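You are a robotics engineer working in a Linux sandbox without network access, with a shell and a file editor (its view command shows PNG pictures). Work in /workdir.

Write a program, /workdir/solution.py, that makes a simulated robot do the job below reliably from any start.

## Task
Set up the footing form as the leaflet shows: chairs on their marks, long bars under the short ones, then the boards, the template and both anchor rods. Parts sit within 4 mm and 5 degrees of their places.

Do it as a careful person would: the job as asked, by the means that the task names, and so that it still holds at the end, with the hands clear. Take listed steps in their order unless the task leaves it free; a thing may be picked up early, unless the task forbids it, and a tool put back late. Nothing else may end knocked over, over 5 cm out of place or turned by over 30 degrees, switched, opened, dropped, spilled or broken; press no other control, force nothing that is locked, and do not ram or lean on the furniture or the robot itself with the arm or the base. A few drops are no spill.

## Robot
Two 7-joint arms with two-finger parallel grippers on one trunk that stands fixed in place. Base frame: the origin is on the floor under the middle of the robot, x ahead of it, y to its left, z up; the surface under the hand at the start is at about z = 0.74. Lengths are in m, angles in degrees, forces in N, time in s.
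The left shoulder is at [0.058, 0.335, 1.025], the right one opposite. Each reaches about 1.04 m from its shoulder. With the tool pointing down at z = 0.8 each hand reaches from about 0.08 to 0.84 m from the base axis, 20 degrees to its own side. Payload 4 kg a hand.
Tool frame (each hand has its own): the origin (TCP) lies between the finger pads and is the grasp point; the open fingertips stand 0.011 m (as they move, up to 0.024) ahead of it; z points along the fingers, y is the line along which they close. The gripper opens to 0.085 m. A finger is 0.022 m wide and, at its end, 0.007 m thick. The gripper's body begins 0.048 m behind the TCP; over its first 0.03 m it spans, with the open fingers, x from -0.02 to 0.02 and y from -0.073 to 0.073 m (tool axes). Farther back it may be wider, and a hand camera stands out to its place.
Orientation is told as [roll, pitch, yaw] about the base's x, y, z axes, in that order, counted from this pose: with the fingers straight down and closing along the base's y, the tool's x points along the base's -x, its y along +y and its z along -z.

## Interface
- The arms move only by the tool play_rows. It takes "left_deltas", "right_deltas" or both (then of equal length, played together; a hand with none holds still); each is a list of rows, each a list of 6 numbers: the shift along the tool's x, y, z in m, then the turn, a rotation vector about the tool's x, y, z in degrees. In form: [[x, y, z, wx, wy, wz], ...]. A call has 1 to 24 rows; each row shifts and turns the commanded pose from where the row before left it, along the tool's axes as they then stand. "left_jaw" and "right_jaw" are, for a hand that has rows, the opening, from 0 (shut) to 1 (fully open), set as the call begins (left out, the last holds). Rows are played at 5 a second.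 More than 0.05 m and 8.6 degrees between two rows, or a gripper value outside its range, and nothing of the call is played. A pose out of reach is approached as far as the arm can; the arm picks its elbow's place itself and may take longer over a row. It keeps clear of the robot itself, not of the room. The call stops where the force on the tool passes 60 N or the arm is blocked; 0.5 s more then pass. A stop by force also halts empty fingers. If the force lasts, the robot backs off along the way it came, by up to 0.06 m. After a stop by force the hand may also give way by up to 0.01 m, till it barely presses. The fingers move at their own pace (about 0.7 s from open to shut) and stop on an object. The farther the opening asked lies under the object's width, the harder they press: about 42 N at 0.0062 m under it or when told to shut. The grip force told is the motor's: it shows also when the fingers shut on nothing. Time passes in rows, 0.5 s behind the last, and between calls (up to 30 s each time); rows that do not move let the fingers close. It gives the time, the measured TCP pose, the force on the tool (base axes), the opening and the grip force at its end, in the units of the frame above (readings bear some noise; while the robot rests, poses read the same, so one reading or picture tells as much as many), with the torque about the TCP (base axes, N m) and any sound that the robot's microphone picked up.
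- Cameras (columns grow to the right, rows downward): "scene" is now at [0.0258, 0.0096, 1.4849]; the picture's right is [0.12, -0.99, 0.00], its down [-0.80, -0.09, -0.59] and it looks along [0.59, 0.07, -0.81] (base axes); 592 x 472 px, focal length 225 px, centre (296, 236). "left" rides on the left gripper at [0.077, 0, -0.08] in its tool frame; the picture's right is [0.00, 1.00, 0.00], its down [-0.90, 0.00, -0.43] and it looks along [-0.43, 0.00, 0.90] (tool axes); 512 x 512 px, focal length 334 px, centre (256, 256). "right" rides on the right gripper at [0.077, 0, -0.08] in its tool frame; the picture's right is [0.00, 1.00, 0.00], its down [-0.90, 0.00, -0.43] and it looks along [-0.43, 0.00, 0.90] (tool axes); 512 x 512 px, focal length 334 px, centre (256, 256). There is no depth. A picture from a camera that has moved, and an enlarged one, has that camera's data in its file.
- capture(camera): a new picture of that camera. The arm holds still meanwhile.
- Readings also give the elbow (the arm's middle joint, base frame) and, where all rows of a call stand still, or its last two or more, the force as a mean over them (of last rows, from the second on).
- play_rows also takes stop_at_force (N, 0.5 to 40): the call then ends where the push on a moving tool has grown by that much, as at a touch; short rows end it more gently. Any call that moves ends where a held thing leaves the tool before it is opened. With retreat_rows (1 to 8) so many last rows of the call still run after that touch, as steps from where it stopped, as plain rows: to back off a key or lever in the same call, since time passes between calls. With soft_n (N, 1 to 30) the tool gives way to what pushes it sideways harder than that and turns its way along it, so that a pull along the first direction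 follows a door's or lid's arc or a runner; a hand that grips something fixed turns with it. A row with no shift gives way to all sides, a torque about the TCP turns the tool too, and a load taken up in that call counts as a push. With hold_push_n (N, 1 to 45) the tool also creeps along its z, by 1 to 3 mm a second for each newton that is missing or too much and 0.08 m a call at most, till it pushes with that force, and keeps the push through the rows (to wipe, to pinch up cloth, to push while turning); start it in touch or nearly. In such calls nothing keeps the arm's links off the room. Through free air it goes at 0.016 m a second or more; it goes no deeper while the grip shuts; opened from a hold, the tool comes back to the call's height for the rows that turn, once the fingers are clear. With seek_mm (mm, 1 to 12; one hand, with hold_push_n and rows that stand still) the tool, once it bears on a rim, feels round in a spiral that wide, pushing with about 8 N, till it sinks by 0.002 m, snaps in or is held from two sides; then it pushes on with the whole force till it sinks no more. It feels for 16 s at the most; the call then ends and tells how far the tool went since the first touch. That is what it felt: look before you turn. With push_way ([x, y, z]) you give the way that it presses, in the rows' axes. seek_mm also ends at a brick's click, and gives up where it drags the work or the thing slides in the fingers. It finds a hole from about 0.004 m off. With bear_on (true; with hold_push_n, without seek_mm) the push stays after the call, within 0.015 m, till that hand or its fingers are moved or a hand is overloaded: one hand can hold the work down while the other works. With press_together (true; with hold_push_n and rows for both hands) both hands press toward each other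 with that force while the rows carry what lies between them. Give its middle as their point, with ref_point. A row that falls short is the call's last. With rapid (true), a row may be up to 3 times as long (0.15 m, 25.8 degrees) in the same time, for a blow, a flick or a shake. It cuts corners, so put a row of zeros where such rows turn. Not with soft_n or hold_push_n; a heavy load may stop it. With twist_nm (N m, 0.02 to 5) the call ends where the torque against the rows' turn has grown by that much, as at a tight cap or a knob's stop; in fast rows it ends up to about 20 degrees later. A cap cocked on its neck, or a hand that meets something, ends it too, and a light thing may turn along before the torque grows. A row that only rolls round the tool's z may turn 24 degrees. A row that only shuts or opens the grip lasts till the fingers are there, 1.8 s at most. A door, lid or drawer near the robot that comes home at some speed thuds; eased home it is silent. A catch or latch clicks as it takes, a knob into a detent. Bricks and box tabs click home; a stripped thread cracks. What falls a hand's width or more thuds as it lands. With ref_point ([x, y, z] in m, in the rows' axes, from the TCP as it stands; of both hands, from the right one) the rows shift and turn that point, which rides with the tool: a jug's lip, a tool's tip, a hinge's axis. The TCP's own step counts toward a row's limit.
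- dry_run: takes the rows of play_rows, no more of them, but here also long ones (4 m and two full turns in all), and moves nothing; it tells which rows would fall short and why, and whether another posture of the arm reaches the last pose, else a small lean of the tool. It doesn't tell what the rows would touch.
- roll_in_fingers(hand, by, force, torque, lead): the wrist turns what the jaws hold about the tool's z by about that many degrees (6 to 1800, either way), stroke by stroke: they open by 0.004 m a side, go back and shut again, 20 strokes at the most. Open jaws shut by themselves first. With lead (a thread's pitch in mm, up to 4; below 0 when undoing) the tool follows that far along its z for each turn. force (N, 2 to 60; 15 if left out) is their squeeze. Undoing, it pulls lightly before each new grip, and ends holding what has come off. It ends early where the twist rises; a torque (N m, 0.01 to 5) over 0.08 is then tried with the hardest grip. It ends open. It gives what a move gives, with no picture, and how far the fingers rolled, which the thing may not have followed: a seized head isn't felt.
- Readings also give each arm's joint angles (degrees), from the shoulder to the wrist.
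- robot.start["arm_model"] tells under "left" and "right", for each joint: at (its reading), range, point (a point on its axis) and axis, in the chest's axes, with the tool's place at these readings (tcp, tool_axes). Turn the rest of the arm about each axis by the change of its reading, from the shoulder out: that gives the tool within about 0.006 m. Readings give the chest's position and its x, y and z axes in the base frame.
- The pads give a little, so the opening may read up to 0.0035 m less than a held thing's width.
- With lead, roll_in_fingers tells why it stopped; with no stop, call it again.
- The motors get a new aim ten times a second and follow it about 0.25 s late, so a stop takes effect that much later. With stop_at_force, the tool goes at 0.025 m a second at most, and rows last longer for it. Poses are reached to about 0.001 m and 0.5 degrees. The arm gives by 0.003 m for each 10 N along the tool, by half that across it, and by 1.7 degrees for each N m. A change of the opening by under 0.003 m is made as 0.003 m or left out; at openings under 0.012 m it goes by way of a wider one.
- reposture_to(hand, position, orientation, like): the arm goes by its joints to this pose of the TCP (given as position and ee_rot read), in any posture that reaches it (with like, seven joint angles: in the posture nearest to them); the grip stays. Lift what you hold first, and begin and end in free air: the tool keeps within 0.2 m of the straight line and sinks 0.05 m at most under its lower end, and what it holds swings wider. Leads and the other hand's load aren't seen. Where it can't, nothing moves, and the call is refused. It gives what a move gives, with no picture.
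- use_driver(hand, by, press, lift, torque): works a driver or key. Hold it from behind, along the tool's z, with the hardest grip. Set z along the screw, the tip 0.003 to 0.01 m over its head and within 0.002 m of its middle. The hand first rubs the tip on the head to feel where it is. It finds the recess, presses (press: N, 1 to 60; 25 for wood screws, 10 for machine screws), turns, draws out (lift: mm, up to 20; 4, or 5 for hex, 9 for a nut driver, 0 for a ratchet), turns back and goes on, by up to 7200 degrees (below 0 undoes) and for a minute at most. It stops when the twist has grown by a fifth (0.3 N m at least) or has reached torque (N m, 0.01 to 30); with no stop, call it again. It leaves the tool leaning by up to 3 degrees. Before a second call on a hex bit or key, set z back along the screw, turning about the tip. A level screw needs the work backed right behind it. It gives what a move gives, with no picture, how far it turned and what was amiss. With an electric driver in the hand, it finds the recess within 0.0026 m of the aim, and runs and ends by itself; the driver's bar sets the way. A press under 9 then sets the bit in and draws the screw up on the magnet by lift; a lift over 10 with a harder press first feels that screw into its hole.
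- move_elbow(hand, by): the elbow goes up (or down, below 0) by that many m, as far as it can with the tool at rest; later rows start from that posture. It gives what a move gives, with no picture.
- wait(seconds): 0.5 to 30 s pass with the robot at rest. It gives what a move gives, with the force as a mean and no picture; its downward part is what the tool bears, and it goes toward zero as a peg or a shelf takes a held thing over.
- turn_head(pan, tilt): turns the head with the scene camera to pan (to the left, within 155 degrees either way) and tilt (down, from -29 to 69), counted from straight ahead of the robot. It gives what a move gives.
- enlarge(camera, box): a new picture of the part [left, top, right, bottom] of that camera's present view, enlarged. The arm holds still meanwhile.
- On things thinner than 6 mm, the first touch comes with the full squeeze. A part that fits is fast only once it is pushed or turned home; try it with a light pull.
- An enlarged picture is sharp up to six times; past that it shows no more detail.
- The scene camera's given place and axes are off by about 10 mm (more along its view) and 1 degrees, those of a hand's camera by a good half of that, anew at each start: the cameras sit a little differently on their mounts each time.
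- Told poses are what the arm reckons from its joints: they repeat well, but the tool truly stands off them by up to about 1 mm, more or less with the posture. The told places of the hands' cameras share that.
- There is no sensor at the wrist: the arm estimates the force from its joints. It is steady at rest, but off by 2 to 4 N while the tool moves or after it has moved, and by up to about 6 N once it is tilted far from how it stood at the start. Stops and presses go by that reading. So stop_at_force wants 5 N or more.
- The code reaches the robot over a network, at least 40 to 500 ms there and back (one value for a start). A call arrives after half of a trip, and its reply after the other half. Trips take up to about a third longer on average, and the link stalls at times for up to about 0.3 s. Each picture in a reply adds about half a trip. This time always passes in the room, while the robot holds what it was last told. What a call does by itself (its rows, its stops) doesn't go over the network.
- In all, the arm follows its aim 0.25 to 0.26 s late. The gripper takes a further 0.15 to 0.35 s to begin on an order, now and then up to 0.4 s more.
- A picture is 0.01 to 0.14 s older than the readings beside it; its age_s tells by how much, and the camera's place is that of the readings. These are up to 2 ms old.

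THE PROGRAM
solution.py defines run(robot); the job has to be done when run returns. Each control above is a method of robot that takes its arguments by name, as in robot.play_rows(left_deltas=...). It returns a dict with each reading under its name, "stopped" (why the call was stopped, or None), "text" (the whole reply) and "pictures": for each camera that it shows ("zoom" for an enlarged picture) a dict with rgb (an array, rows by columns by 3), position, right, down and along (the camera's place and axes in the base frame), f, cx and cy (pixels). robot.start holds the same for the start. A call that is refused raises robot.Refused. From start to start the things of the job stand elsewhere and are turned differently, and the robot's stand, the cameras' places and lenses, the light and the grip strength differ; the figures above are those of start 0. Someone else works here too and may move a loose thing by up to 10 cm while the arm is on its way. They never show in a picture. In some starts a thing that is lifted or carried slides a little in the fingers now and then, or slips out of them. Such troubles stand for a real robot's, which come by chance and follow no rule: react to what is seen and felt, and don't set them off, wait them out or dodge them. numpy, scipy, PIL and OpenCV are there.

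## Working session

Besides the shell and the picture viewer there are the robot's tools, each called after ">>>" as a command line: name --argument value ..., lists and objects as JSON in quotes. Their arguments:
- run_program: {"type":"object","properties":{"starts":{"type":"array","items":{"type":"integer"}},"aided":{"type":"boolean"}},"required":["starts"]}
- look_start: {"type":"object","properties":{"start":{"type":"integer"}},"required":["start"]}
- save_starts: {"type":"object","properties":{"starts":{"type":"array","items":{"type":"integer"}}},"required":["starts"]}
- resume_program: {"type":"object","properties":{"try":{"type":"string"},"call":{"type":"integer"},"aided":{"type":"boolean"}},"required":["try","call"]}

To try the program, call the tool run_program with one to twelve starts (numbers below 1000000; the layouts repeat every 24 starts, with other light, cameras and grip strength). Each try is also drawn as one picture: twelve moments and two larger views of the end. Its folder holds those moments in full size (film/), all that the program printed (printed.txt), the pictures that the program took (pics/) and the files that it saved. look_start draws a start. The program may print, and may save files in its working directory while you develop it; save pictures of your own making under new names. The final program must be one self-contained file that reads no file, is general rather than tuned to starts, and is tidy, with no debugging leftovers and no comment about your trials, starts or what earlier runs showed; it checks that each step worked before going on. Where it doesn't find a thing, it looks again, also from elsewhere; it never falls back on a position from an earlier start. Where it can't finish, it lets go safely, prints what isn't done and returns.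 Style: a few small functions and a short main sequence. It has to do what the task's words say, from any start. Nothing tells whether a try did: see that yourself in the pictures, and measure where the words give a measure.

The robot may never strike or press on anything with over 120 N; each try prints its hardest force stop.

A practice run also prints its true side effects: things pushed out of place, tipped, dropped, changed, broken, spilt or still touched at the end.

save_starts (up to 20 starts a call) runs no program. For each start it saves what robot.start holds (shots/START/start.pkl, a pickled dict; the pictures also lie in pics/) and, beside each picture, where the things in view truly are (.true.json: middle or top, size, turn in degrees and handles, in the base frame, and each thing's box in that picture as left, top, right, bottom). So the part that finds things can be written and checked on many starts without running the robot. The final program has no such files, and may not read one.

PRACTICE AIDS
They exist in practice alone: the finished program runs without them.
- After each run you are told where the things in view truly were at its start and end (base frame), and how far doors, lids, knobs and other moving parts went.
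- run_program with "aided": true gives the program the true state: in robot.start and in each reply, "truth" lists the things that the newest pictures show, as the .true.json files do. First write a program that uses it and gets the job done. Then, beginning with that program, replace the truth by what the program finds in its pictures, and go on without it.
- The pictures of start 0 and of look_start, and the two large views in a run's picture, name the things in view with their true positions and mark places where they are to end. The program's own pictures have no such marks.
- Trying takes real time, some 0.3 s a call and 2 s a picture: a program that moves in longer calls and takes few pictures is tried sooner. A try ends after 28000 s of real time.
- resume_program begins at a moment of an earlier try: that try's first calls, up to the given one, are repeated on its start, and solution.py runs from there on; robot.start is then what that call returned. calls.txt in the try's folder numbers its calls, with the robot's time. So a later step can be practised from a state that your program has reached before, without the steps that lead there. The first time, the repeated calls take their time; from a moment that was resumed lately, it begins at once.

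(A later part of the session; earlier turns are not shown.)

```bash
cd /workdir; cat src/c_arm.py src/e_cell.py
```

```text
# ---------------------------------------------------------------- arms

UPPER_ARM, FOREARM, WRIST, REACH, FULL_OPEN = 0.4208, 0.3143, 0.3095, 0.732, 0.085
CAMERA = frame((0.077, 0, -0.08), (0, -25.5 * DEG, 0)) @ flat(0, 0, 0, np.pi / 2)


class Setback(Exception):
    """A step that did not work and may be tried again."""


class Arm:
    """One arm. Its poses are the told ones, corrected by what its camera has seen."""

    def __init__(self, cell, name):
        self.cell, self.robot, self.name = cell, cell.robot, name
        self.side = 1 if name == "left" else -1
        self.shoulder = np.add(self.robot.start["chest position"], (0.058, 0.335 * self.side, 0))
        self.home = tool_pose((0.45, 0.6 * self.side, 1.04), 0.5 * self.side)
        self.offset, self.camera, self.tint = np.eye(4), CAMERA, 0.0
        self.aim, self.asked = self.told(), FULL_OPEN
        self.load = None  # the part in the fingers, in the tool's frame
        self.grasp = None  # the same, as it was taken or where it last slid to
        self.plan = None  # how it was taken

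    def read(self, what):
        return np.array(self.cell.reply[f"{self.name}_{what}"], float)

    def told(self):
        turn = Rotation.from_euler("xyz", self.read("ee_rot"), degrees=True).as_rotvec()
        return frame(self.read("position"), turn) @ np.diag([-1., 1, -1, 1])

    @property
    def pose(self):
        return self.offset @ self.told()

    @property
    def opening(self):
        return min(round(float(self.read("opening")), 3), FULL_OPEN)

    @property
    def squeezing(self):
        return self.read("opening") > self.asked + 0.0015

    @property
    def holding(self):
        """Whether the fingers have stopped at the width of the part."""
        width = self.plan.grip.width
        return (self.asked + width) / 2 < self.read("opening") < width + 0.003

    @property
    def carried(self):
        return self.load.moved(self.pose @ self.load.pose)

    @property
    def wound(self):
        """Whether the joints have drifted far from the plain posture with the elbow up."""
        joints = self.read("joint angles")
        return min(joints[[1, 5]]) < 0 or abs(joints[[2, 4]]).max() > 75

    def span(self, tools):
        """From the shoulder to the wrist."""
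        return tools[..., :3, 3] - WRIST * tools[..., :3, 2] - self.shoulder

    def twist(self, tools):
        """About how far the last joint stands from the middle of its range."""
        span = self.span(tools)
        return wrap(heading_and_lean(tools)[0] - np.arctan2(span[..., 1], span[..., 0]))

    def strain(self, tools):
        """How awkward each pose is with the elbow up; infinite out of reach."""
        length, along = norm(self.span(tools), axis=-1), unit(self.span(tools))
        cosine = np.clip((FOREARM ** 2 + length ** 2 - UPPER_ARM ** 2) / (2 * FOREARM * length), -1, 1)[..., None]
        forearm = cosine * along - np.sqrt(1 - cosine ** 2) * unit((0, 0, 1) - along[..., 2:] * along)
        bend = np.arccos(np.clip((forearm * tools[..., :3, 2]).sum(-1), -1, 1)) / DEG
        stoop = np.arccos(np.clip((self.span(tools) - FOREARM * forearm)[..., 2] / UPPER_ARM, -1, 1)) / DEG
        twist = abs(self.twist(tools)) / DEG
        strain = (np.maximum(abs(length - 0.52) - 0.14, 0) / 0.04) ** 2 + (twist / 100) ** 4 \
            + (np.maximum(abs(bend - 55) - 35, 0) / 15) ** 2 + (np.maximum(22 - stoop, 0) / 10) ** 2
        return np.where((length > 0.28) & (length < REACH) & (bend < 112) & (twist < 140), strain, np.inf)

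    def drawn_in(self, tool):
        """The pose, moved toward the shoulder on its level if it is out of reach."""
        span = self.span(tool)
        excess = norm(span[:2]) - np.sqrt(max(REACH ** 2 - span[2] ** 2, 0.01))
        return frame(np.r_[-max(excess, 0) * unit(span[:2]), 0]) @ tool

    def between(self, a, b, step=0.045, turn=7.5 * DEG):
        """Poses on the straight way from a to b that keep the last joint inside its range."""
        (heading, lean), (goal_heading, goal_lean) = heading_and_lean(a), heading_and_lean(b)
        swing = wrap(goal_heading - heading)
        swing += 2 * np.pi * round((self.twist(b) - self.twist(a) - swing) / (2 * np.pi))
        count = max(norm(b[:3, 3] - a[:3, 3]) / step, (abs(swing) + norm(goal_lean - lean)) / turn, 1)
        return [tool_pose(a[:3, 3] + t * (b[:3, 3] - a[:3, 3]), heading + t * swing, lean + t * (goal_lean - lean))
                for t in np.linspace(0, 1, int(np.ceil(count - 0.02)) + 1)[1:]]

    def rows(self, goals, **sizes):
        """The told poses on the way through the goals, and the rows that lead there."""
        poses = [self.aim]
        for goal in goals:
            poses += self.between(poses[-1], inv(self.offset) @ goal, **sizes)
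        steps = [inv(a) @ b for a, b in zip(poses, poses[1:])]
        return poses[1:], [np.r_[step[:3, 3], turn_of(step) / DEG].tolist() for step in steps]

    def play(self, rows, aim, **options):
        """Tells whether the rows led to the aim. Rows add up on the commanded pose, so that is kept track of."""
        reply = self.cell.reply = self.robot.play_rows(**{f"{self.name}_deltas": rows}, **options)
        distance, angle = gap(aim, self.told())
        if reply["stopped"] or "out of reach" in reply["text"]:
            self.aim = self.told()
        else:
            self.aim = aim if options else part_way(aim, self.told(), 0.3 if distance < 0.003 else 1)
        return not reply["stopped"] and distance < 0.008 and angle < 4 * DEG

    def move(self, *goals, step=0.045, **options):
        """Goes through the goals; tells whether it got there."""
        poses, rows = self.rows(goals, step=step)
        return all(self.play(rows[i:i + 24], poses[i:i + 24][-1], **options) for i in range(0, len(rows), 24))

    def set_jaws(self, opening):
        self.asked = float(np.clip(opening, 0, FULL_OPEN))
        self.play([[0.0] * 6] * 2, self.aim, **{f"{self.name}_jaw": self.asked / FULL_OPEN})

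    def can_follow(self, goals):
        rows = self.rows(goals, step=0.5, turn=45 * DEG)[1]
        return "fall short" not in self.robot.dry_run(**{f"{self.name}_deltas": rows[:24]})["text"]

    def reposture(self, tool):
        """Goes by the joints to the pose, with the elbow up and the wrist unwound."""
        told = inv(self.offset) @ tool
        angles = Rotation.from_matrix(told[:3, :3] @ np.diag([-1, 1, -1])).as_euler("xyz", degrees=True)
        bearing = np.arctan2(*self.span(told)[1::-1])
        like = [-self.side * bearing / DEG, 25, 0, 85, 0, 60, -self.side * self.twist(told) / DEG]
        self.cell.reply = self.robot.reposture_to(hand=self.name, position=told[:3, 3].tolist(),
                                                  orientation=angles.tolist(), like=[float(a) for a in like])
        self.aim = self.told()

    def solids(self):
        """The gripper and the links, as they stand."""
        things = [Thing("hand", self.pose, gripper_shape(self.opening))]
        joints = [self.shoulder, self.read("elbow"), self.shoulder + self.span(self.pose)]
        for a, b in zip(joints, joints[1:]):
            link = Shape()
            link.cylinder(-0.05, norm(b - a) + 0.05, 0.06)
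            axis = np.cross((1, 0, 0), b - a)
            things.append(Thing("link", frame(a, unit(axis) * np.arctan2(norm(axis), (b - a)[0])), link))
        return things

    def viewpoint(self, target, distance, twist, lean, aside):
        """The tool pose from which the camera looks at the target from that far."""
        bearing = np.arctan2(*(target - self.shoulder)[1::-1])
        tool = tool_pose((0, 0, 0), bearing + twist, lean * np.array([np.cos(bearing + aside), np.sin(bearing + aside)]))
        return frame(target - apply(tool @ CAMERA, (0, 0, distance))) @ tool


@lru_cache(None)
def hand_points(*openings):
    """Points on the gripper at these openings, and the room that each wants on top of the least."""
    points = np.unique(np.vstack([gripper_shape(opening).skin for opening in openings]), axis=0)
    return points, np.interp(-points[:, 2], (0.015, 0.05, 0.1, 0.3), (0, 0.003, 0.006, 0.02))


def clearance(points, margins, things, limit):
    """The least room between the points, less their margins, and the things, up to the limit."""
    margins = np.broadcast_to(margins, len(points))
    for thing in things:
        corners, reach = thing.corners, limit + margins
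        near = np.nonzero(points[:, 2] - reach < corners[:, 2].max())[0]
        outside = np.maximum(corners.min(0) - points[near], points[near] - corners.max(0)).max(1)
        near = near[outside < reach[near]]
        if len(near):
            limit = min(limit, (thing.distance(points[near], reach[near].max()) - margins[near]).min() + 1e-9)
        if limit < 0:
            break
    return limit


# ---------------------------------------------------------------- the cell

PARTS = {"long board": 2, "short board": 2, "template": 1, "chair": 4, "long bar": 2, "short bar": 2, "rod": 2}
HOLDERS = ("rod block", "bar rest")
SEARCH_ORDER = (["long board", "short board"], ["template"], ["chair"], ["long bar", "short bar"], ["rod"])
TILES = ((-0.76, -0.2), (-0.3, 0.3), (0.2, 0.84))
CALIBRATION_VIEWS = ((0.33, 0, 28, 0), (0.3, 95, 22, -10), (0.26, 40, 38, 25), (0.28, -45, 35, -25), (0.32, -100, 22, 10))
SKYLINE = TABLE + HIGH + PIN
SURVEY_SPOTS = ((0.55, 0.52), (0.8, 0.52), (0.82, 0.36), (0.85, 0.2), (0.58, 0.24))


class Cell:
    """The robot, its cameras, and what is known to stand on the bench."""

    def __init__(self, robot):
        self.robot, self.reply = robot, robot.start
        self.arms = [Arm(self, "right"), Arm(self, "left")]
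        self.head, self.tint, self.wide = np.eye(4), 0.0, None
        self.base, self.fixtures, self.parts, self.slots, self.bench = None, [], [], [], WORKSPACE
        self.setbacks, self.failed = 0, Counter()

    def things(self, but=None):
        return [thing for thing in [*self.fixtures, *self.parts] if thing is not but]

    def placed(self):
        return [slot.part for slot in self.slots if slot.part]

    def loose(self):
        return [part for part in self.parts if part not in self.placed()]

    def on_bench(self, points):
        """Which points lie well inside the bench's edges."""
        return ((points[..., :2] > np.add(self.bench[::2], 0.03)) & (points[..., :2] < np.add(self.bench[1::2], -0.03))).all(-1)

    def blockers(self):
        return [solid for arm in self.arms for solid in arm.solids()]

    def hand_picture(self, arm):
        return self.robot.capture(camera=arm.name)["pictures"][arm.name]

    def hand_view(self, arm):
        return View(self.hand_picture(arm), arm.pose @ arm.camera, self.blockers(), arm.tint)

    def scene_view(self, points):
        """An enlarged picture that holds the points."""
        pixels, size = self.wide.project(points), np.array(self.wide.rgb.shape[1::-1])
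        middle, half = (pixels.min(0) + pixels.max(0)) / 2, np.maximum(np.ptp(pixels, axis=0) / 2, size / 12)
        box = np.clip([middle - half, middle + half], 0, size).ravel()
        picture = self.robot.enlarge(camera="scene", box=[int(side) for side in box])["pictures"]["zoom"]
        return View(picture, self.head @ told_pose(picture), self.blockers(), self.tint)

    def tiles(self):
        return [self.scene_view(list(product((0.4, 1.0), span, (TABLE, TABLE + 0.06)))) for span in TILES]

    def room(self, arm, tool, floor=TABLE):
        """How far the hand and its load would be from everything."""
        points, margins = hand_points(arm.opening)
        if arm.load:
            carried = apply(arm.load.pose, arm.load.shape.skin)
            points, margins = np.vstack([points, carried]), np.r_[margins, np.zeros(len(carried))]
        points = apply(tool, points)
        return min(clearance(points, margins, self.things(), 0.04), (points[:, 2] - margins).min() - floor)

    def travel(self, arm, goal):
        """Takes the hand up, over everything that could stand on the bench, and down to the goal."""
        if goal is not arm.home:
            self.make_way(arm)
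        start = arm.pose
        floor = SKYLINE if norm((start - goal)[:2, 3]) > 0.04 else TABLE
        for level in max(start[2, 3], goal[2, 3]) + np.arange(0, 0.3, 0.02):
            ends = [raised(pose, level - pose[2, 3]) for pose in (start, goal)]
            way = [arm.drawn_in(pose) for pose in [ends[0], *arm.between(*ends)]]
            if all(self.room(arm, pose, floor) > 0.02 for pose in way):
                break
        else:
            raise Setback("there is no free way")
        for leg in (way[:1], way[1:], [goal]):
            distance, angle = gap(arm.pose, leg[-1])
            if (distance > 0.001 or angle > DEG / 2) and not arm.move(*leg):
                raise Setback(f"the {arm.name} arm did not get there")

    def make_way(self, arm):
        self.park(next(other for other in self.arms if other is not arm))

    def park(self, arm):
        try:
            if gap(arm.pose, arm.home)[0] > 0.02:
                self.travel(arm, arm.home)
        except Setback:
            arm.move(arm.drawn_in(raised(arm.pose, max(1.04 - arm.pose[2, 3], 0))))
        if arm.wound or gap(arm.pose, arm.home)[0] > 0.02:
            arm.reposture(arm.home)

    def go_look(self, arm, target, distance=0.32, twist=0, lean=25, aside=0):
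        """Brings the camera over the target, leaning as suits the arm; tells whether it can."""
        views = [(arm.viewpoint(np.array(target), distance, twist * DEG, (lean + more) * DEG, aside * DEG), more)
                 for more in range(-15, 40, 5)]
        for tool, _ in sorted(views, key=lambda view: arm.strain(view[0]) + abs(view[1]) / 12):
            if arm.strain(tool) < 4.5 and self.room(arm, tool, SKYLINE) > 0.02:
                self.travel(arm, tool)
                return True
        return False

    def calibrate_hand(self, arm, around):
        """Measures the camera's mount; gives the casting board's pose by that arm's readings."""
        shots = [(self.hand_picture(arm), arm.pose, self.blockers())
                 for view in CALIBRATION_VIEWS if self.go_look(arm, around, *view)]
        fingertips = sight_fingertips([shot[0] for shot in shots])
        views = [View(picture, tool @ fingertips[0].pose, blockers) for picture, tool, blockers in shots]
        arm.tint, sightings = bench_tint(views), []
        for view in views:
            view.tint = arm.tint
            sightings += [(view, board) for board in sight_casting_board(view, area_around(around, 0.24))]
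        if len(sightings) < 2:
            raise Setback(f"the {arm.name} camera does not show the casting board")
        arm.camera, pose = solve_mount(sightings, fingertips)
        return pose

    def calibrate(self):
        """Sets all three cameras right by the casting board."""
        self.reply = self.robot.turn_head(pan=(0, 15, -15)[self.setbacks % 3], tilt=50)
        for arm in self.arms:
            arm.reposture(arm.home)
        picture = self.robot.capture(camera="scene")["pictures"]["scene"]
        self.head, self.wide = np.eye(4), View(picture, told_pose(picture))
        tiles = self.tiles()
        self.tint = bench_tint(tiles)
        for view in tiles:
            view.tint = self.tint
        seen = [board for view in (tiles[1], tiles[0], tiles[2]) for board in sight_casting_board(view, WORKSPACE)]
        if not seen:
            raise Setback("the casting board is not in view")
        seen, self.fixtures = seen[0].pose, find_leaflet(tiles[1])
        poses = [self.calibrate_hand(arm, (*seen[:2, 3], TABLE + PLATE)) for arm in self.arms]
        pose = flat(*(poses[0] + poses[1])[:2, 3] / 2, TABLE + PLATE, yaw_of(poses[0]))
        for arm, own in zip(self.arms, poses):
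            arm.offset = frame(pose[:3, 3] - own[:3, 3]) @ arm.offset
            arm.shoulder += pose[:3, 3] - own[:3, 3]
        self.head = pose @ flat(0, 0, 0, np.pi * (pose[:3, 0] @ seen[:3, 0] < 0)) @ inv(seen)
        self.base = Thing("casting board", pose)

    def overview(self):
        """Pictures of the whole bench from the head and from both hands, from other sides each time."""
        views, twist = [], (0, 50, -50, 25, -25)[self.setbacks % 5]
        for arm in self.arms[::-1]:
            spots = [(x, arm.side * y) for x, y in SURVEY_SPOTS] + [self.base.at[:2] + (0.17, 0)] * (arm.side < 0)
            spots += [self.base.at[:2]] * bool(self.setbacks)
            views += [self.hand_view(arm) for spot in spots if self.go_look(arm, (*spot, TABLE), twist=twist)]
            self.park(arm)
        return self.tiles() + views

    def check_base(self, views):
        fit = settle(self.base, views, self.things(but=self.base))
        if fit.count > 200 and (not fit.confirmed or gap(fit.pose, self.base.pose)[0] > 0.006):
            raise Setback("the casting board is not where it was")

    def recheck_things(self, views):
        """Keeps the things that are still where they were."""
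        placed = self.placed()
        for thing in [thing for thing in self.things() if thing.kind in PATTERNS and thing is not self.base]:
            fit = settle(thing, views, self.things(but=thing), self.base if thing in placed else None)
            if fit.confirmed and (thing in placed or credible(fit, views, self.things(but=thing))):
                thing.adopt(fit)
            elif fit.refuted or thing not in placed:
                self.forget(thing)

    def take_stock(self, views):
        """Brings what is known up to date with an overview."""
        self.bench = find_bench(views[:3])
        self.fixtures = [self.base, *find_leaflet(views[1]), *[thing for thing in self.fixtures if thing.kind in HOLDERS]]
        self.recheck_things(views)
        for kind in HOLDERS:
            if all(fixture.kind != kind for fixture in self.fixtures):
                self.fixtures += detect([kind], views, self.things(), self.bench)
        for kinds in SEARCH_ORDER:
            wanted = [kind for kind in kinds for _ in range(self.missing(kind))]
            self.parts += detect(wanted, views, self.things(), self.bench, self.setbacks > 0)
        for slot in self.slots:
            if self.missing(slot.kind) and not clashes(Thing(slot.kind, slot.pose), self.parts, 0.4):
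                self.parts += detect_in_form(slot.kind, slot.pose, views, self.things(), self.base)
            slot.part = next((part for part in self.parts if slot.holds(part)), None)

    def forget(self, thing):
        self.parts = [part for part in self.parts if part is not thing]
        self.fixtures = [fixture for fixture in self.fixtures if fixture is not thing]
        for slot in self.slots:
            slot.part = None if slot.part is thing else slot.part

    def missing(self, kind):
        return PARTS[kind] - sum(part.kind == kind for part in self.parts)
```

```bash
cd /workdir; cat src/d_find.py
```

```text
# ---------------------------------------------------------------- finding things

WORKSPACE = (0.34, 1.06, -0.9, 0.9)
GRID = 0.002


def ramp(values, low, high):
    return np.clip((values - low) / (high - low), 0, 1)


def area_around(point, half):
    return point[0] - half, point[0] + half, point[1] - half, point[1] + half


def level_grid(area, z, step):
    x, y = np.meshgrid(np.arange(area[0], area[1], step), np.arange(area[2], area[3], step))
    return np.stack([x, y, np.full_like(x, z)], -1)


def bench_colours(view):
    """Log colours of the picture where the bench top would be."""
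    points = level_grid((0.45, 0.95, -0.65, 0.7), TABLE, 0.008).reshape(-1, 3)
    points = points[view.sees(points)]
    return np.log(lookup(view.rgb, view.project(points)[None])[0] + 4) if len(points) else np.full((1, 3), 5.0)


def bench_tint(views):
    """The colour cast of a camera, from the greyest part of what it sees."""
    colours = np.vstack([bench_colours(view) for view in views])
    tints = colours - colours.mean(1, keepdims=True)
    tint = np.zeros(3)
    for _ in range(3):
        away = norm(tints - tint, axis=1)
        tint = np.median(tints[away <= np.percentile(away, 40)], 0)
    return tint


def cue(view, name):
    """How well each pixel fits a material, from 0 to 1."""
    if not view.cues:
        colours = np.log(cv2.GaussianBlur(view.rgb, (0, 0), 0.8) + 4) - view.tint
        bench = bench_colours(view) - view.tint
        greyness = bench.std(1)
        light = colours.mean(2) - np.median(bench[greyness <= max(np.percentile(greyness, 15), 0.03)])
        red, yellow = colours[..., 0] - colours[..., 1], colours[..., 1] - colours[..., 2]
        blue = -red - yellow
        cues = {
            "orange": ramp(red, 0.28, 0.42) * ramp(yellow, 0.12, 0.22) * ramp(colours[..., 0], 3.9, 4.3),
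            "yellow": ramp(yellow - abs(red), 0.2, 0.35),
            "rust": ramp(red, 0.07, 0.15) * ramp(-red, -0.55, -0.42) * ramp(red - yellow, -0.02, 0.05),
            "pale": ramp(light, 0.08, 0.24) * ramp(-yellow, -0.5, -0.35),
            "steel": ramp(blue - (cv2.medianBlur(np.uint8(np.clip(128 + 250 * blue, 0, 255)), 51) - 127.5) / 250, 0.015, 0.06),
        }
        cues["dark rust"] = cues["rust"] * ramp(-light, 0.1, 0.35)
        cues["wood"] = np.maximum(cues["pale"], ramp(yellow, 0.16, 0.24) * ramp(light, -0.4, -0.1))
        cues["paper"] = cues["pale"] * ramp(blue, -0.03, 0.02)
        cues["bench"] = ramp(-np.hypot(red, yellow), -0.1, -0.06) * ramp(light, -0.9, -0.6)
        view.cues = {key: value.astype(np.float32) for key, value in cues.items()}
    return view.cues[name]


def plan_view(views, material, points, others=()):
    """How well the views agree that the points of a level grid are of that material."""
    image, seen = np.zeros((2, *points.shape[:2]), np.float32)
    for view in views:
        pixels = view.project(points)
        free = lookup(view.free(others, points[0, 0, 2] + 0.002), pixels)
        image += free * lookup(cue(view, material), pixels)
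        seen += free
    return image / np.maximum(seen, 1)


def find_bench(views):
    """The area of the bench top, as far back as the arms reach."""
    points = level_grid(WORKSPACE, TABLE, 0.004)
    grey = cv2.morphologyEx(np.uint8(plan_view(views, "bench", points) > 0.5), cv2.MORPH_OPEN, np.ones((5, 5)))
    rows = np.nonzero(grey.mean(1) > 0.4)[0]
    if len(rows) < 50:
        raise Setback("the bench top does not show")
    columns = np.nonzero(grey[rows].mean(0) > 0.4)[0]
    return points[0, columns[0], 0], WORKSPACE[1], points[rows[0], 0, 1], points[rows[-1], 0, 1]


class Pattern:
    """How a thing at rest looks from above: patches of one material at one height over its support.

    The patches are (x, y) ranges about the thing's place; rest is its pose in that place.
    """

    def __init__(self, material, height, patches, least, step=3, rim=0.009, rest=np.eye(4)):
        self.material, self.height, self.patches = material, height, patches
        self.least, self.step, self.rim, self.rest = least, step, rim, rest

    def kernel(self, yaw, side):
        """The patches less their rim: all of it, or on one side alone."""
        half = int((max(np.hypot(max(map(abs, x)), max(map(abs, y))) for x, y in self.patches) + self.rim) / GRID) + 2
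        mask = np.zeros((2 * half + 1,) * 2, np.uint8)
        for x, y in self.patches:
            corners = apply(flat(0, 0, 0, yaw), [(x[i], y[j], 0) for i, j in ((0, 0), (0, 1), (1, 1), (1, 0))])
            cv2.fillConvexPoly(mask, np.int32((corners[:, :2] / GRID + half) * 16), 1, shift=4)
        away = cv2.distanceTransform(1 - mask, cv2.DIST_L2, 3) * GRID
        local = apply(flat(0, 0, 0, -yaw), level_grid((-half, half + 1) * 2, 0, 1) * GRID)
        rim = (away > 0.003) & (away < self.rim) & (side * local[..., 1] >= 0)
        rim = rim * np.where(abs(local[..., 0]) > max(max(x) for x, _ in self.patches), 4, 1)
        return np.float32(mask / mask.sum() - rim / max(rim.sum(), 1))

    def places(self, views, others, area, support, most=12):
        """The best matches in a plan view made of all the views, as level poses on the support."""
        points = level_grid(area, support + self.height, GRID)
        image = plan_view(views, self.material, points, others)
        rows, columns = np.nonzero(image > 0.4)
        if len(rows) < 20:
            return []
        crop = np.s_[max(rows.min() - 20, 0):rows.max() + 20, max(columns.min() - 20, 0):columns.max() + 20]
        image, points = image[crop], points[crop]
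        best, yaws = np.zeros_like(image), np.zeros_like(image)
        for yaw in np.arange(0, 180, self.step) * DEG:
            score = np.min([cv2.filter2D(image, -1, self.kernel(yaw, side), borderType=cv2.BORDER_CONSTANT)
                            for side in (both(1) if self.material == "steel" else [0])], 0)
            yaws[score > best] = yaw
            best = np.maximum(best, score)
        found = []
        while len(found) < most and best.max() > self.least:
            at = np.unravel_index(best.argmax(), best.shape)
            found.append(flat(*points[at][:2], support, yaws[at]))
            local = abs(apply(inv(found[-1]), points))
            best[(local[..., 0] < max(1.8 * self.patches[0][0][1], 0.025)) & (local[..., 1] < 0.02)] = 0
        return found


ROD_LYING = frame((0.022, 0, WASHER), (0, -np.arcsin((WASHER - 0.006) / (ROD_BELOW - 0.002)), 0))
CHAIR_LYING = frame((-0.025, 0, 0.02), (0, 96.5 * DEG, 0))
BOARD_LYING = frame((0, HIGH / 2, THICK / 2), (np.pi / 2, 0, 0))
BAR_LYING = frame((0, 0, BAR / 2))
CLEATS = [((sign * 0.147, sign * 0.166), both(0.07)) for sign in (1, -1)] + \
         [(both(0.08), (sign * 0.1215, sign * 0.1405)) for sign in (1, -1)]
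BEAMS = [(both(0.085), (sign * 0.048, sign * 0.067)) for sign in (1, -1)] + \
        [((sign * 0.069, sign * 0.083), both(0.048)) for sign in (1, -1)]


def strip(length, width):
    return [(both(length / 2), both(width / 2))]


PATTERNS = {
    "casting board": Pattern("wood", PLATE + 0.012, CLEATS, 0.3, 2, 0.012),
    "rod block": Pattern("pale", 0.04, strip(0.13, 0.058), 0.5, 5),
    "bar rest": Pattern("pale", 0.018, BEAMS, 0.25),
    "short board": Pattern("pale", HIGH, strip(0.28, 0.017), 0.35, 2),
    "long board": Pattern("pale", HIGH, strip(0.33, 0.017), 0.35, 2),
    "template": Pattern("yellow", THICK, strip(0.316, 0.036), 0.3),
    "long bar": Pattern("dark rust", 0.008, strip(0.21, 0.01), 0.35, rest=BAR_LYING),
    "short bar": Pattern("dark rust", 0.008, strip(0.16, 0.01), 0.35, rest=BAR_LYING),
    "rod": Pattern("steel", 0.013, strip(0.113, 0.01), 0.15, 5, rest=ROD_LYING),
    "chair": Pattern("orange", 0.022, strip(0.03, 0.03), 0.33, 180, 0.035),
}
FALLEN = {
    "short board": Pattern("pale", THICK, strip(0.28, HIGH), 0.35, rest=BOARD_LYING),
    "long board": Pattern("pale", THICK, strip(0.33, HIGH), 0.35, rest=BOARD_LYING),
    "chair": Pattern("orange", 0.02, strip(0.05, 0.03), 0.33, 30, 0.03, rest=CHAIR_LYING),
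}
RESTING = (0.008, 0.008, 1e-4, 1e-4, 1e-4, 0.08)
SEATED = (0.0015, 0.0015, 1e-4, 1e-3, 1e-3, 0.02)
UNSEATED = (0.005, 0.005, 0.004, 0.04, 0.04, 0.06)
ASKEW = (0.008, 0.008, 0.005, 0.08, 0.04, 0.08)
LEANING = {
    "long bar": (0.008, 0.008, 0.003, 1e-4, 0.02, 0.06), "short bar": (0.008, 0.008, 0.003, 1e-4, 0.03, 0.06),
    "rod": (0.008, 0.006, 0.002, 1e-4, 0.06, 0.08), "chair": (0.005, 0.005, 0.001, 0.01, 0.01, 0.15),
    "template": (0.008, 0.008, 0.003, 0.03, 0.02, 0.06),
}


def patterns(kind):
    return [table[kind] for table in (PATTERNS, FALLEN) if kind in table]


def rest_of(thing):
    """The thing's pose at rest, and the heading of its place."""
    rest = patterns(thing.kind)[-1 if thing.fallen else 0].rest
    return rest, yaw_of(thing.pose @ inv(rest))


def lying_flat(thing, others=()):
    """The thing if it lay flat where it is: on the bench, or a bar in a groove of the bar rest."""
    rest, yaw = rest_of(thing)
    racked = any((abs(apply(inv(other.pose), thing.middle)[:2]) < (0.07, 0.05)).all()
                 for other in others if other.kind == "bar rest" and thing.kind.endswith("bar"))
    level = thing.moved(flat(0, 0, TABLE + GROOVE * racked, yaw) @ rest)
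    return level.moved(frame((thing.middle - level.middle) * (1, 1, 0)) @ level.pose)


def best_views(thing, views, others):
    core = apply(thing.pose, thing.shape.core)
    worths = {view: view.sees(core, others).mean() * view.focal / norm(view.eye - thing.at) for view in views}
    return sorted((view for view in views if worths[view] > 0), key=worths.get)[-4:]


def settle(thing, views, others, base=None):
    """A thing at rest, fitted to the few views that show it best; one in the form is measured against the base."""
    best = best_views(thing, views, others)
    if not best:
        return thing.moved(thing.pose)
    if base:
        return refine(thing, best, others, SEATED, [base], frame(thing.middle), (0.004, 0.0015))
    sigma, pivot = ASKEW if thing.fallen else LEANING.get(thing.kind), flat(*thing.middle, rest_of(thing)[1])
    if sigma is None or len(best) == 1:
        return refine(thing, best, others, RESTING, pivot=pivot)
    free = refine(thing, best, others, sigma, pivot=pivot)
    level = lying_flat(free, others)
    rise = free.middle[2] - level.middle[2]
    if rise > 0.004:
        return free
    level = refine(level, best, others, RESTING, pivot=frame(level.middle))
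    return free if rise > -0.001 and free.share > level.share + 0.08 else level


def cover(kind, poses, views, others, body=None):
    """For each pose, how much of the thing's body falls on its material in the views."""
    body = SHAPES[kind].core if body is None else body
    points = np.stack([apply(pose, body) for pose in poses])
    total, count = np.zeros(len(poses)), 1e-9
    for view in views:
        clear = view.sees(points[len(poses) // 2], others)
        if clear.any():
            total += lookup(cue(view, PATTERNS[kind].material), view.project(points[:, clear])).sum(1)
            count += clear.sum()
    return total / count


def guesses(kind, place, rest, views, others):
    """The poses that a thing may have at a place; for a chair, the one near it that covers the most orange."""
    if kind != "chair":
        return [place @ flat(0, 0, 0, turn) @ rest for turn in (0, np.pi)[:1 + (kind == "rod" or rest is BOARD_LYING)]]
    turns = np.arange(0, 360, 15) if rest is CHAIR_LYING else np.arange(0, 90, 10)
    for reach, yaws in ((0.016, turns * DEG), (0.004, np.linspace(-9, 9, 5) * DEG)):
        steps = np.linspace(-reach, reach, 7)
        tries = [place @ flat(x, y, 0, yaw) for x, y, yaw in product(steps, steps, yaws)]
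        place = tries[cover(kind, [pose @ rest for pose in tries], views, others).argmax()]
    return [place @ rest]


def clashes(thing, others, share=0.15):
    """Whether the thing takes up the same room as one of the others."""
    return any(np.mean(one.distance(apply(two.pose, two.shape.core), 0.002) < 0.001) > share
               for other in others for one, two in ((thing, other), (other, thing)))


def credible(thing, views, others):
    share, covered = {"orange": (0.6, 0.7), "yellow": (0.6, 0.6), "dark rust": (0.6, 0.6), "steel": (0.72, 0.15),
                      "pale": (0.63, 0)}[PATTERNS[thing.kind].material]
    return thing.share > share and thing.count > 90 and cover(thing.kind, [thing.pose], views, others)[0] >= covered


def merit(thing, views, others):
    """Ranks rival fits. A bar that goes on beyond one of its ends is another bar."""
    beyond = np.outer(thing.shape.bounds[1, 0] + np.array([0.008, 0.016, 0.024]), (1, 0, 0))
    overhang = max(cover(thing.kind, [thing.pose], views, others, sign * beyond)[0] for sign in (-1, 1))
    return (thing.share - 0.4 - 0.25 * overhang * ("bar" in thing.kind)) * thing.count ** 0.3


def best_near(thing, views, others):
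    """A long thing also fits fairly well when shifted along itself or onto a shadow, so its place is searched for."""
    best, step = settle(thing, views, others), np.ptp(thing.shape.bounds[:, 0]) / 20
    jumps = [flat(count * step, 0, 0) for count in (-1, 1, -2, 2, -3, 3, -4, 4)]
    for jump in jumps + [flat(0, y, 0, y / step / 10) for y in both(0.005)]:
        if 0.4 < best.share < 0.8 and thing.kind in ("short board", "long board", "template", "rod"):
            fit = settle(thing.moved(best.pose @ jump), views, others)
            best = fit if fit.share > best.share + 0.03 else best
    return best


def detect(wanted, views, others, bench, disturbed=False):
    """The likeliest things that the views show, up to as many of each kind as the list names.

    Once something has gone wrong, they may also have fallen over or lie on the casting board.
    """
    found, area = [], np.add(bench, (-0.02, 0, -0.02, 0.02))
    for kind in sorted(set(wanted)):
        supports = (TABLE, TABLE + PLATE)[:1 + (disturbed or kind in ("long bar", "short bar"))]
        for pattern, support in product(patterns(kind)[:1 + disturbed], supports):
            for place in pattern.places(views, others, area, support):
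                near = [view for view in views if view.shows(view.project(place[:3, 3]), -60)]
                things = [Thing(kind, pose) for pose in guesses(kind, place, pattern.rest, near, others)]
                found += [best_near(thing, near, others) for thing in things if not clashes(thing, others, 0.35)]
    kept = []
    for thing in sorted(found, key=lambda fit: -merit(fit, views, others)):
        known = [*kept, *others]
        if sum(other.kind == thing.kind for other in kept) < wanted.count(thing.kind) and not clashes(thing, known):
            thing = best_near(thing, views, known)
            kept += [thing] * int(credible(thing, views, known))
    return kept


def detect_in_form(kind, pose, views, others, base):
    """The part that sits in that pose or is caught over it at one end or both, in a list that is empty without it."""
    length = np.ptp(SHAPES[kind].bounds[:, 0])
    caught = [raised(pose, height * (1 - abs(end) / 2)) @ frame(turn=(0, end * height / (0.8 * length), 0))
              for height, end in product((0.015, NOTCH_DEPTH), (-1, 0, 1)) if height < length / 5]
    views = best_views(Thing(kind, pose), views, others)
    fits = [refine(guess, views, others, UNSEATED, [base], frame(guess.middle), (0.008, 0.004, 0.0015))
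            for guess in (Thing(kind, start) for start in [pose, *caught]) if views]
    return sorted((fit for fit in fits if credible(fit, views, others)), key=lambda fit: -fit.share)[:1]


def find_leaflet(view):
    """From the lower edge of the largest sheet of paper at the back of the bench."""
    points = level_grid((0.8, 1.2, -0.5, 0.6), TABLE, 0.004)
    pixels = view.project(points)
    paper = np.uint8(lookup(cue(view, "paper"), pixels) * view.shows(pixels) > 0.5)
    count, labels, stats, _ = cv2.connectedComponentsWithStats(cv2.morphologyEx(paper, cv2.MORPH_OPEN, np.ones((3, 3))))
    if count < 2 or stats[1:, 4].max() < 800:
        return []
    sheet = labels == 1 + stats[1:, 4].argmax()
    rows = np.nonzero(sheet.any(1))[0]
    edge = points[rows, sheet[rows].argmax(1), :2]
    slope = np.median((edge[20:, 0] - edge[:-20, 0]) / (edge[20:, 1] - edge[:-20, 1]))
    offset = np.median(edge[:, 0] - slope * edge[:, 1])
    span = edge[abs(edge[:, 0] - slope * edge[:, 1] - offset) < 0.008, 1]
    middle = (span.min() + span.max()) / 2
    return [Thing("leaflet", flat(offset + slope * middle, middle, TABLE, -np.arctan(slope)))]


# ---------------------------------------------------------------- calibration

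def sight_casting_board(view, area):
    """The casting board as one view shows it, free in all six ways, in a list that is empty without it."""
    for place in PATTERNS["casting board"].places([view], [], area, TABLE, most=2):
        board = Thing("casting board", raised(place, PLATE))
        board = refine(board, [view], [], (0.01, 0.01, 0.02, 0.03, 0.03, 0.03), widths=(0.018, 0.01, 0.005, 0.002))
        if board.share > 0.6 and board.count > 200:
            return [board]
    return []


def sight_fingertips(pictures):
    """Where the camera sits on the hand, judged by the open fingertips alone, and that sighting."""
    view = View({**pictures[0], "rgb": np.max([picture["rgb"] for picture in pictures], 0)}, CAMERA)
    tips = refine(Thing("fingertips", np.eye(4)), [view], [], [0.008] * 3 + [1e-4] * 3,
                  widths=(0.013, 0.006, 0.003, 0.001))
    view.pose = inv(tips.pose) @ CAMERA
    return view, tips.moved(np.eye(4))


def solve_mount(sightings, fingertips):
    """How a hand camera sits on its hand, and where that arm has the casting board.

    Each sighting is a view, taken to be from the fingertips' mount, and the thing as it showed there.
    """
    first = sightings[0][1]
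    level = flat(*first.at[:2], TABLE + PLATE, yaw_of(first.pose))
    sigma = np.array([0.01] * 3 + [0.02] * 3 + [0.03, 0.03, 0.001, 0.003, 0.003, 0.03])

    def misses(values):
        parts = [values / sigma]
        for view, thing in [*sightings, fingertips]:
            points = thing.shape.edges[::len(thing.shape.edges) // 12, :3]
            modelled = np.eye(4)
            if thing.kind == "casting board":
                modelled = level @ nudge(values[6:]) @ flat(0, 0, 0, np.pi * (thing.pose[:3, 0] @ level[:3, 0] < 0))
            pixels = view.pixels(apply(inv(view.pose @ nudge(values)) @ modelled, points))
            parts.append((pixels - view.project(apply(thing.pose, points))).ravel() / 1.5)
        return np.concatenate(parts)

    values = least_squares(misses, np.zeros(12), x_scale=sigma, loss="soft_l1").x
    return fingertips[0].pose @ nudge(values), level @ nudge(values[6:])
```

```bash
cd /workdir; cat src/f_plan.py
```

```text
# ---------------------------------------------------------------- planning grips

Grip = namedtuple("Grip", "tool width cost")
Stance = namedtuple("Stance", "cost part tool opening")
Plan = namedtuple("Plan", "cost arm grip pick place")
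PAD = np.array([(x, 0, z) for x in np.linspace(-0.011, 0.011, 12) for z in np.linspace(-0.037, 0, 20)])


def pad_at(pitch, heading, width):
    """A tool pose that leans toward its camera's side, and points all over its pad."""
    tool = tool_pose((0, 0, 0), heading, pitch * DEG * np.array([np.cos(heading), np.sin(heading)]))
    return tool, apply(tool, PAD + (0, 0, fingertip_reach(width)))


def pinch(x, top, depth, pitch, width, cost=0.0, heading=0.0):
    """A grip across the part about x, with the pads that deep under the height top."""
    tool, pad = pad_at(pitch, heading, width)
    lowest = pad[:, 2].min()
    shift = (x - pad[pad[:, 2] <= lowest + depth, 0].mean(), 0, top - depth - lowest)
    return Grip(frame(shift) @ tool, width, cost + ((pitch - 15) / 35) ** 2)


def stub_grip(pitch):
    """A rod by the thread over its nut, with the fingers leaning toward the tip."""
    tool, pad = pad_at(pitch, np.pi, BAR)
    corner = pad[pad[:, 0].argmin()]
    shift = (NUT_TOP + 0.0025 - corner[0], 0, max(-corner[2], -0.0155 - pad[:, 2].min()))
    return Grip(frame(shift) @ tool, BAR, ((pitch - 50) / 12) ** 2)


def washer_grip(pitch, side):
    """A lying rod by the top of its washer, where there is no room or reach to close across it."""
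    tool = tool_pose((0.0015, 0, 0.0118 + fingertip_reach(0.003)), side * np.pi / 2)
    return Grip(frame(turn=(side * pitch * DEG, 0, 0)) @ tool, 0.003, 8)


def side_grips(kind):
    """For a part that has fallen over. A flat board is too wide for the jaws, so one finger goes into a notch."""
    past_notch = (NOTCH + TAB) / 2
    xs, z, top, width, depths = {
        "chair": ([0], 0.035, POSTS / 2, POSTS, (0.024, 0.018)),
        "short board": (both(WALL_Y + past_notch), HIGH - NOTCH_DEPTH / 2, THICK / 2, TAB, (0.016, 0.012)),
        "long board": (both(WALL_X + past_notch), NOTCH_DEPTH / 2, THICK / 2, TAB, (0.016, 0.012)),
    }[kind]
    ways = [pinch(z, top, depth, pitch, width, (depths[0] - depth) / 0.002, heading) for depth, pitch, heading
            in product(depths, (-60, -52, -45, -35, 0, 20, 35, 45, 52, 60), (0, np.pi))]
    onto_side = np.full(3, -120 * DEG / 3 ** 0.5)
    return [grip._replace(tool=frame((x, 0, 0), onto_side) @ grip.tool) for grip, x in product(ways, xs)]


@lru_cache(None)
def grips(kind, fallen):
    """The ways to hold a part, as tool poses in its frame."""
    pitches = (-15, 0, 15, 25, 35, 45, 55, 65)
    if fallen and kind in FALLEN:
        ways = side_grips(kind)
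    elif kind == "chair":
        ways = [pinch(0, 0.05, 0.03, pitch, POSTS) for pitch in (-45, -30, *pitches)]
    elif kind == "rod":
        ways = [stub_grip(pitch) for pitch in (42, 48, 54, 60)]
        ways += [pinch(x, 0, depth, pitch, BAR, cost + abs(x) / 0.02, heading) for x, (depth, cost), pitch, heading
                 in product((-0.02, -0.032, -0.045), ((0.008, 1), (0.0046, 2)), pitches[:-2], (0, np.pi))]
        ways += [washer_grip(pitch, side) for pitch, side in product((0, 20, 40), (-1, 1))]
    elif kind in ROUND:
        ways = [pinch(x, 0, depth, pitch, BAR, cost + (x / 0.02) ** 2) for x, (depth, cost), pitch
                in product((0, -0.015, 0.015, -0.035, 0.035), ((0.009, 0), (0.0046, 1)), pitches)]
    elif kind == "template":
        ways = [pinch(x, THICK, 0.016, pitch, 0.038, (x / 0.03) ** 2)
                for x, pitch in product((0, -0.03, 0.03, -0.06, 0.06), pitches)]
    else:
        ways = [pinch(x, HIGH, depth, pitch, THICK, cost + (x / 0.03) ** 2) for x, (depth, cost), pitch
                in product((0, -0.025, 0.025, -0.05, 0.05), ((0.028, 0), (0.019, 1)), pitches)]
    part = Thing(kind, np.eye(4))
    return [grip for grip in ways
            if part.distance(apply(grip.tool, hand_points(round(grip.width + 0.004, 3))[0]), 0.01).min() > 0.0012]


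def likenesses(kind, pose):
    """The poses in which the part looks the same."""
    turns = {"chair": 4, "rod": 1}.get(kind, 2)
    return [pose @ flat(0, 0, 0, 2 * np.pi * turn / turns) for turn in range(turns)]


def ways_to_take(kind, pose):
    """Poses, each with a cost, in which the hand may take the part to be."""
    if kind not in ROUND:
        rolls = [(0, 0)]
    elif pose[2, 0] > 0.7:
        rolls = [(roll, 0) for roll in range(0, 360, 12)]
    else:
        rolls = [(roll, (roll / 12) ** 2) for roll in (0, -10, 10, -20, 20, -30, 30)]
    return [(same @ frame(turn=(roll * DEG, 0, 0)), cost) for same in likenesses(kind, pose) for roll, cost in rolls]


def ways_to_pick(part):
    """A slim part that lies may also be taken askew, so that the closing fingers swing it round."""
    ways, middle = ways_to_take(part.kind, part.pose), frame(part.middle)
    lying = part.pose[2, 0] < 0.7 if part.kind in ROUND else part.kind == "chair" and part.fallen
    skews = [sign * skew for skew in (7, 15, 22, 30, 37, 45, 60) for sign in (-1, 1) if lying]
    return ways + [(middle @ flat(0, 0, 0, skew * DEG) @ inv(middle) @ pose, cost + 6 + abs(skew) / 3)
                   for pose, cost in ways if cost < 1 for skew in skews]


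def leanings(kind, pose):
    """The pose, then ever more leaning ones with their costs: a short board on its edge, a long one in the notches."""
    most, cost = {"short board": (10, 2), "long board": (4, 4)}.get(kind, (0, 0))
    ways = [(pose, 0)]
    for tilt, sign in product(np.arange(0.5, most + 0.1, 0.5), (-1, 1)):
        pivot = frame((0, -sign * THICK / 2, 0) if kind == "short board" else (0, 0, NOTCH_DEPTH))
        ways.append((pose @ pivot @ frame(turn=(sign * tilt * DEG, 0, 0)) @ inv(pivot), 4 + cost * tilt))
    return ways


def ways_to_place(kind, pose):
    """A board at the end of the arm's reach may be set down leaning, from where it rocks upright."""
    return [(leaning, cost + more) for same, cost in ways_to_take(kind, pose) for leaning, more in leanings(kind, same)]


def stance(grip, part, pose, others):
    """The cost of the tightness around the hand at a part, and the best opening for it."""
    tool, best = pose @ grip.tool, (np.inf, 0)
    axis = 0 if part.kind in ROUND else 2
    skewed = abs(pose[:3, axis] @ part.pose[:3, axis]) < 0.995
    if skewed and (grip.width < BAR or clearance(apply(pose, part.shape.skin), 0, others, 0.004) < 0.003):
        return best
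    for margin in (0.012, 0.018, 0.026, 0.034) if skewed else (0.004, 0.006, 0.009):
        opening = round(min(grip.width + 2 * margin, FULL_OPEN), 3)
        points, margins = hand_points(round(grip.width, 3), opening)
        if (points @ tool[2, :3] - margins).min() + tool[2, 3] < TABLE + 0.0012:
            break
        room = clearance(apply(tool, points), margins, others, 0.007)
        if room < 0.0012:
            break
        points, margins = hand_points(opening)
        room = clearance(apply(tool, points), margins, [part], room)
        if room > 0.0012:
            best = min(best, (((0.007 - room) / 0.002) ** 2, opening))
    return best


def strains(arm, grip, ways):
    tools = np.array([pose for pose, _ in ways]) @ grip.tool
    return np.maximum(arm.strain(tools), arm.strain(raised(tools, 0.03))) + [cost for _, cost in ways]


def best_stance(grip, ways, costs, others, part_at):
    best = Stance(np.inf, None, None, 0)
    for i in np.argsort(costs)[:24]:
        if costs[i] < best.cost:
            pose = ways[i][0]
            tightness, opening = stance(grip, part_at(pose), pose, others)
            if costs[i] + tightness < best.cost:
                best = Stance(costs[i] + tightness, pose, pose @ grip.tool, opening)
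    return best


def plans(cell, arms, part, goals, others, wanted):
    """The best few ways to move the part to a goal among the other things; grips that have failed cost more."""
    picks, options, found = ways_to_pick(part), [], []
    for arm, grip in product(arms, grips(part.kind, part.fallen)):
        own = grip.cost + 3 * cell.failed[arm, id(grip)]
        costs = strains(arm, grip, picks), strains(arm, grip, goals)
        options.append((own + costs[0].min() + costs[1].min(), own, arm, grip, costs))
    for least, own, arm, grip, costs in sorted(options, key=lambda option: option[0]):
        if least > 60 or len(found) >= wanted and least > found[wanted - 1].cost:
            break
        pick = best_stance(grip, picks, costs[0], others, lambda pose: part)
        place = best_stance(grip, goals, costs[1], others, part.moved) if pick.cost < np.inf else pick
        if place.cost < np.inf:
            found.append(Plan(own + pick.cost + place.cost, arm, grip, pick, place))
            found.sort(key=lambda plan: plan.cost)
    return found[:wanted]


def cost_of(cell, part, goals, others):
    return min((plan.cost for plan in plans(cell, cell.arms, part, goals, others, 1)), default=np.inf)


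def spare_places(cell, part, rest, goals, others):
    """Poses of the part at rest on free bench, each with the cost of taking it from there to the goals."""
    holds = [(grip.cost + strains(arm, grip, goals).min(), arm, same @ grip.tool)
             for arm, grip in product(cell.arms, grips(part.kind, part.moved(rest).fallen))
             for same in likenesses(part.kind, rest) if (same @ grip.tool)[2, 2] < -0.5]
    holds = sorted(holds, key=lambda hold: hold[0])[:32]
    spots, places = list(product(np.arange(0.46, 0.82, 0.04), np.arange(-0.62, 0.7, 0.04))), []
    for yaw in np.arange(0, 360 // len(likenesses(part.kind, rest)) if rest[2, 2] > 0.7 else 360, 22.5) * DEG:
        level = np.array([flat(x, y, TABLE, yaw) for x, y in spots])
        points = np.array([apply(pose @ rest, part.shape.core) for pose in level])
        room = np.min([thing.distance(points.reshape(-1, 3), 0.06).reshape(len(spots), -1).min(1)
                       for thing in others], 0)
        costs = np.min([arm.strain(level @ tool) + cost for cost, arm, tool in holds], 0)
        costs += (0.06 - room) / 0.005 + norm(level[:, :3, 3] - part.at, axis=1) / 0.3
        costs[(room < 0.02) | ~cell.on_bench(points).all(1)] = np.inf
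        for i in np.argsort(costs)[:4]:
            onward = cost_of(cell, part.moved(level[i] @ rest), goals, others) if costs[i] < np.inf else np.inf
            if onward < np.inf:
                cost = onward + (0.06 - room[i]) / 0.01
                places += [(pose, cost + more) for pose, more in ways_to_take(part.kind, level[i] @ rest)]
                break
    return places
```

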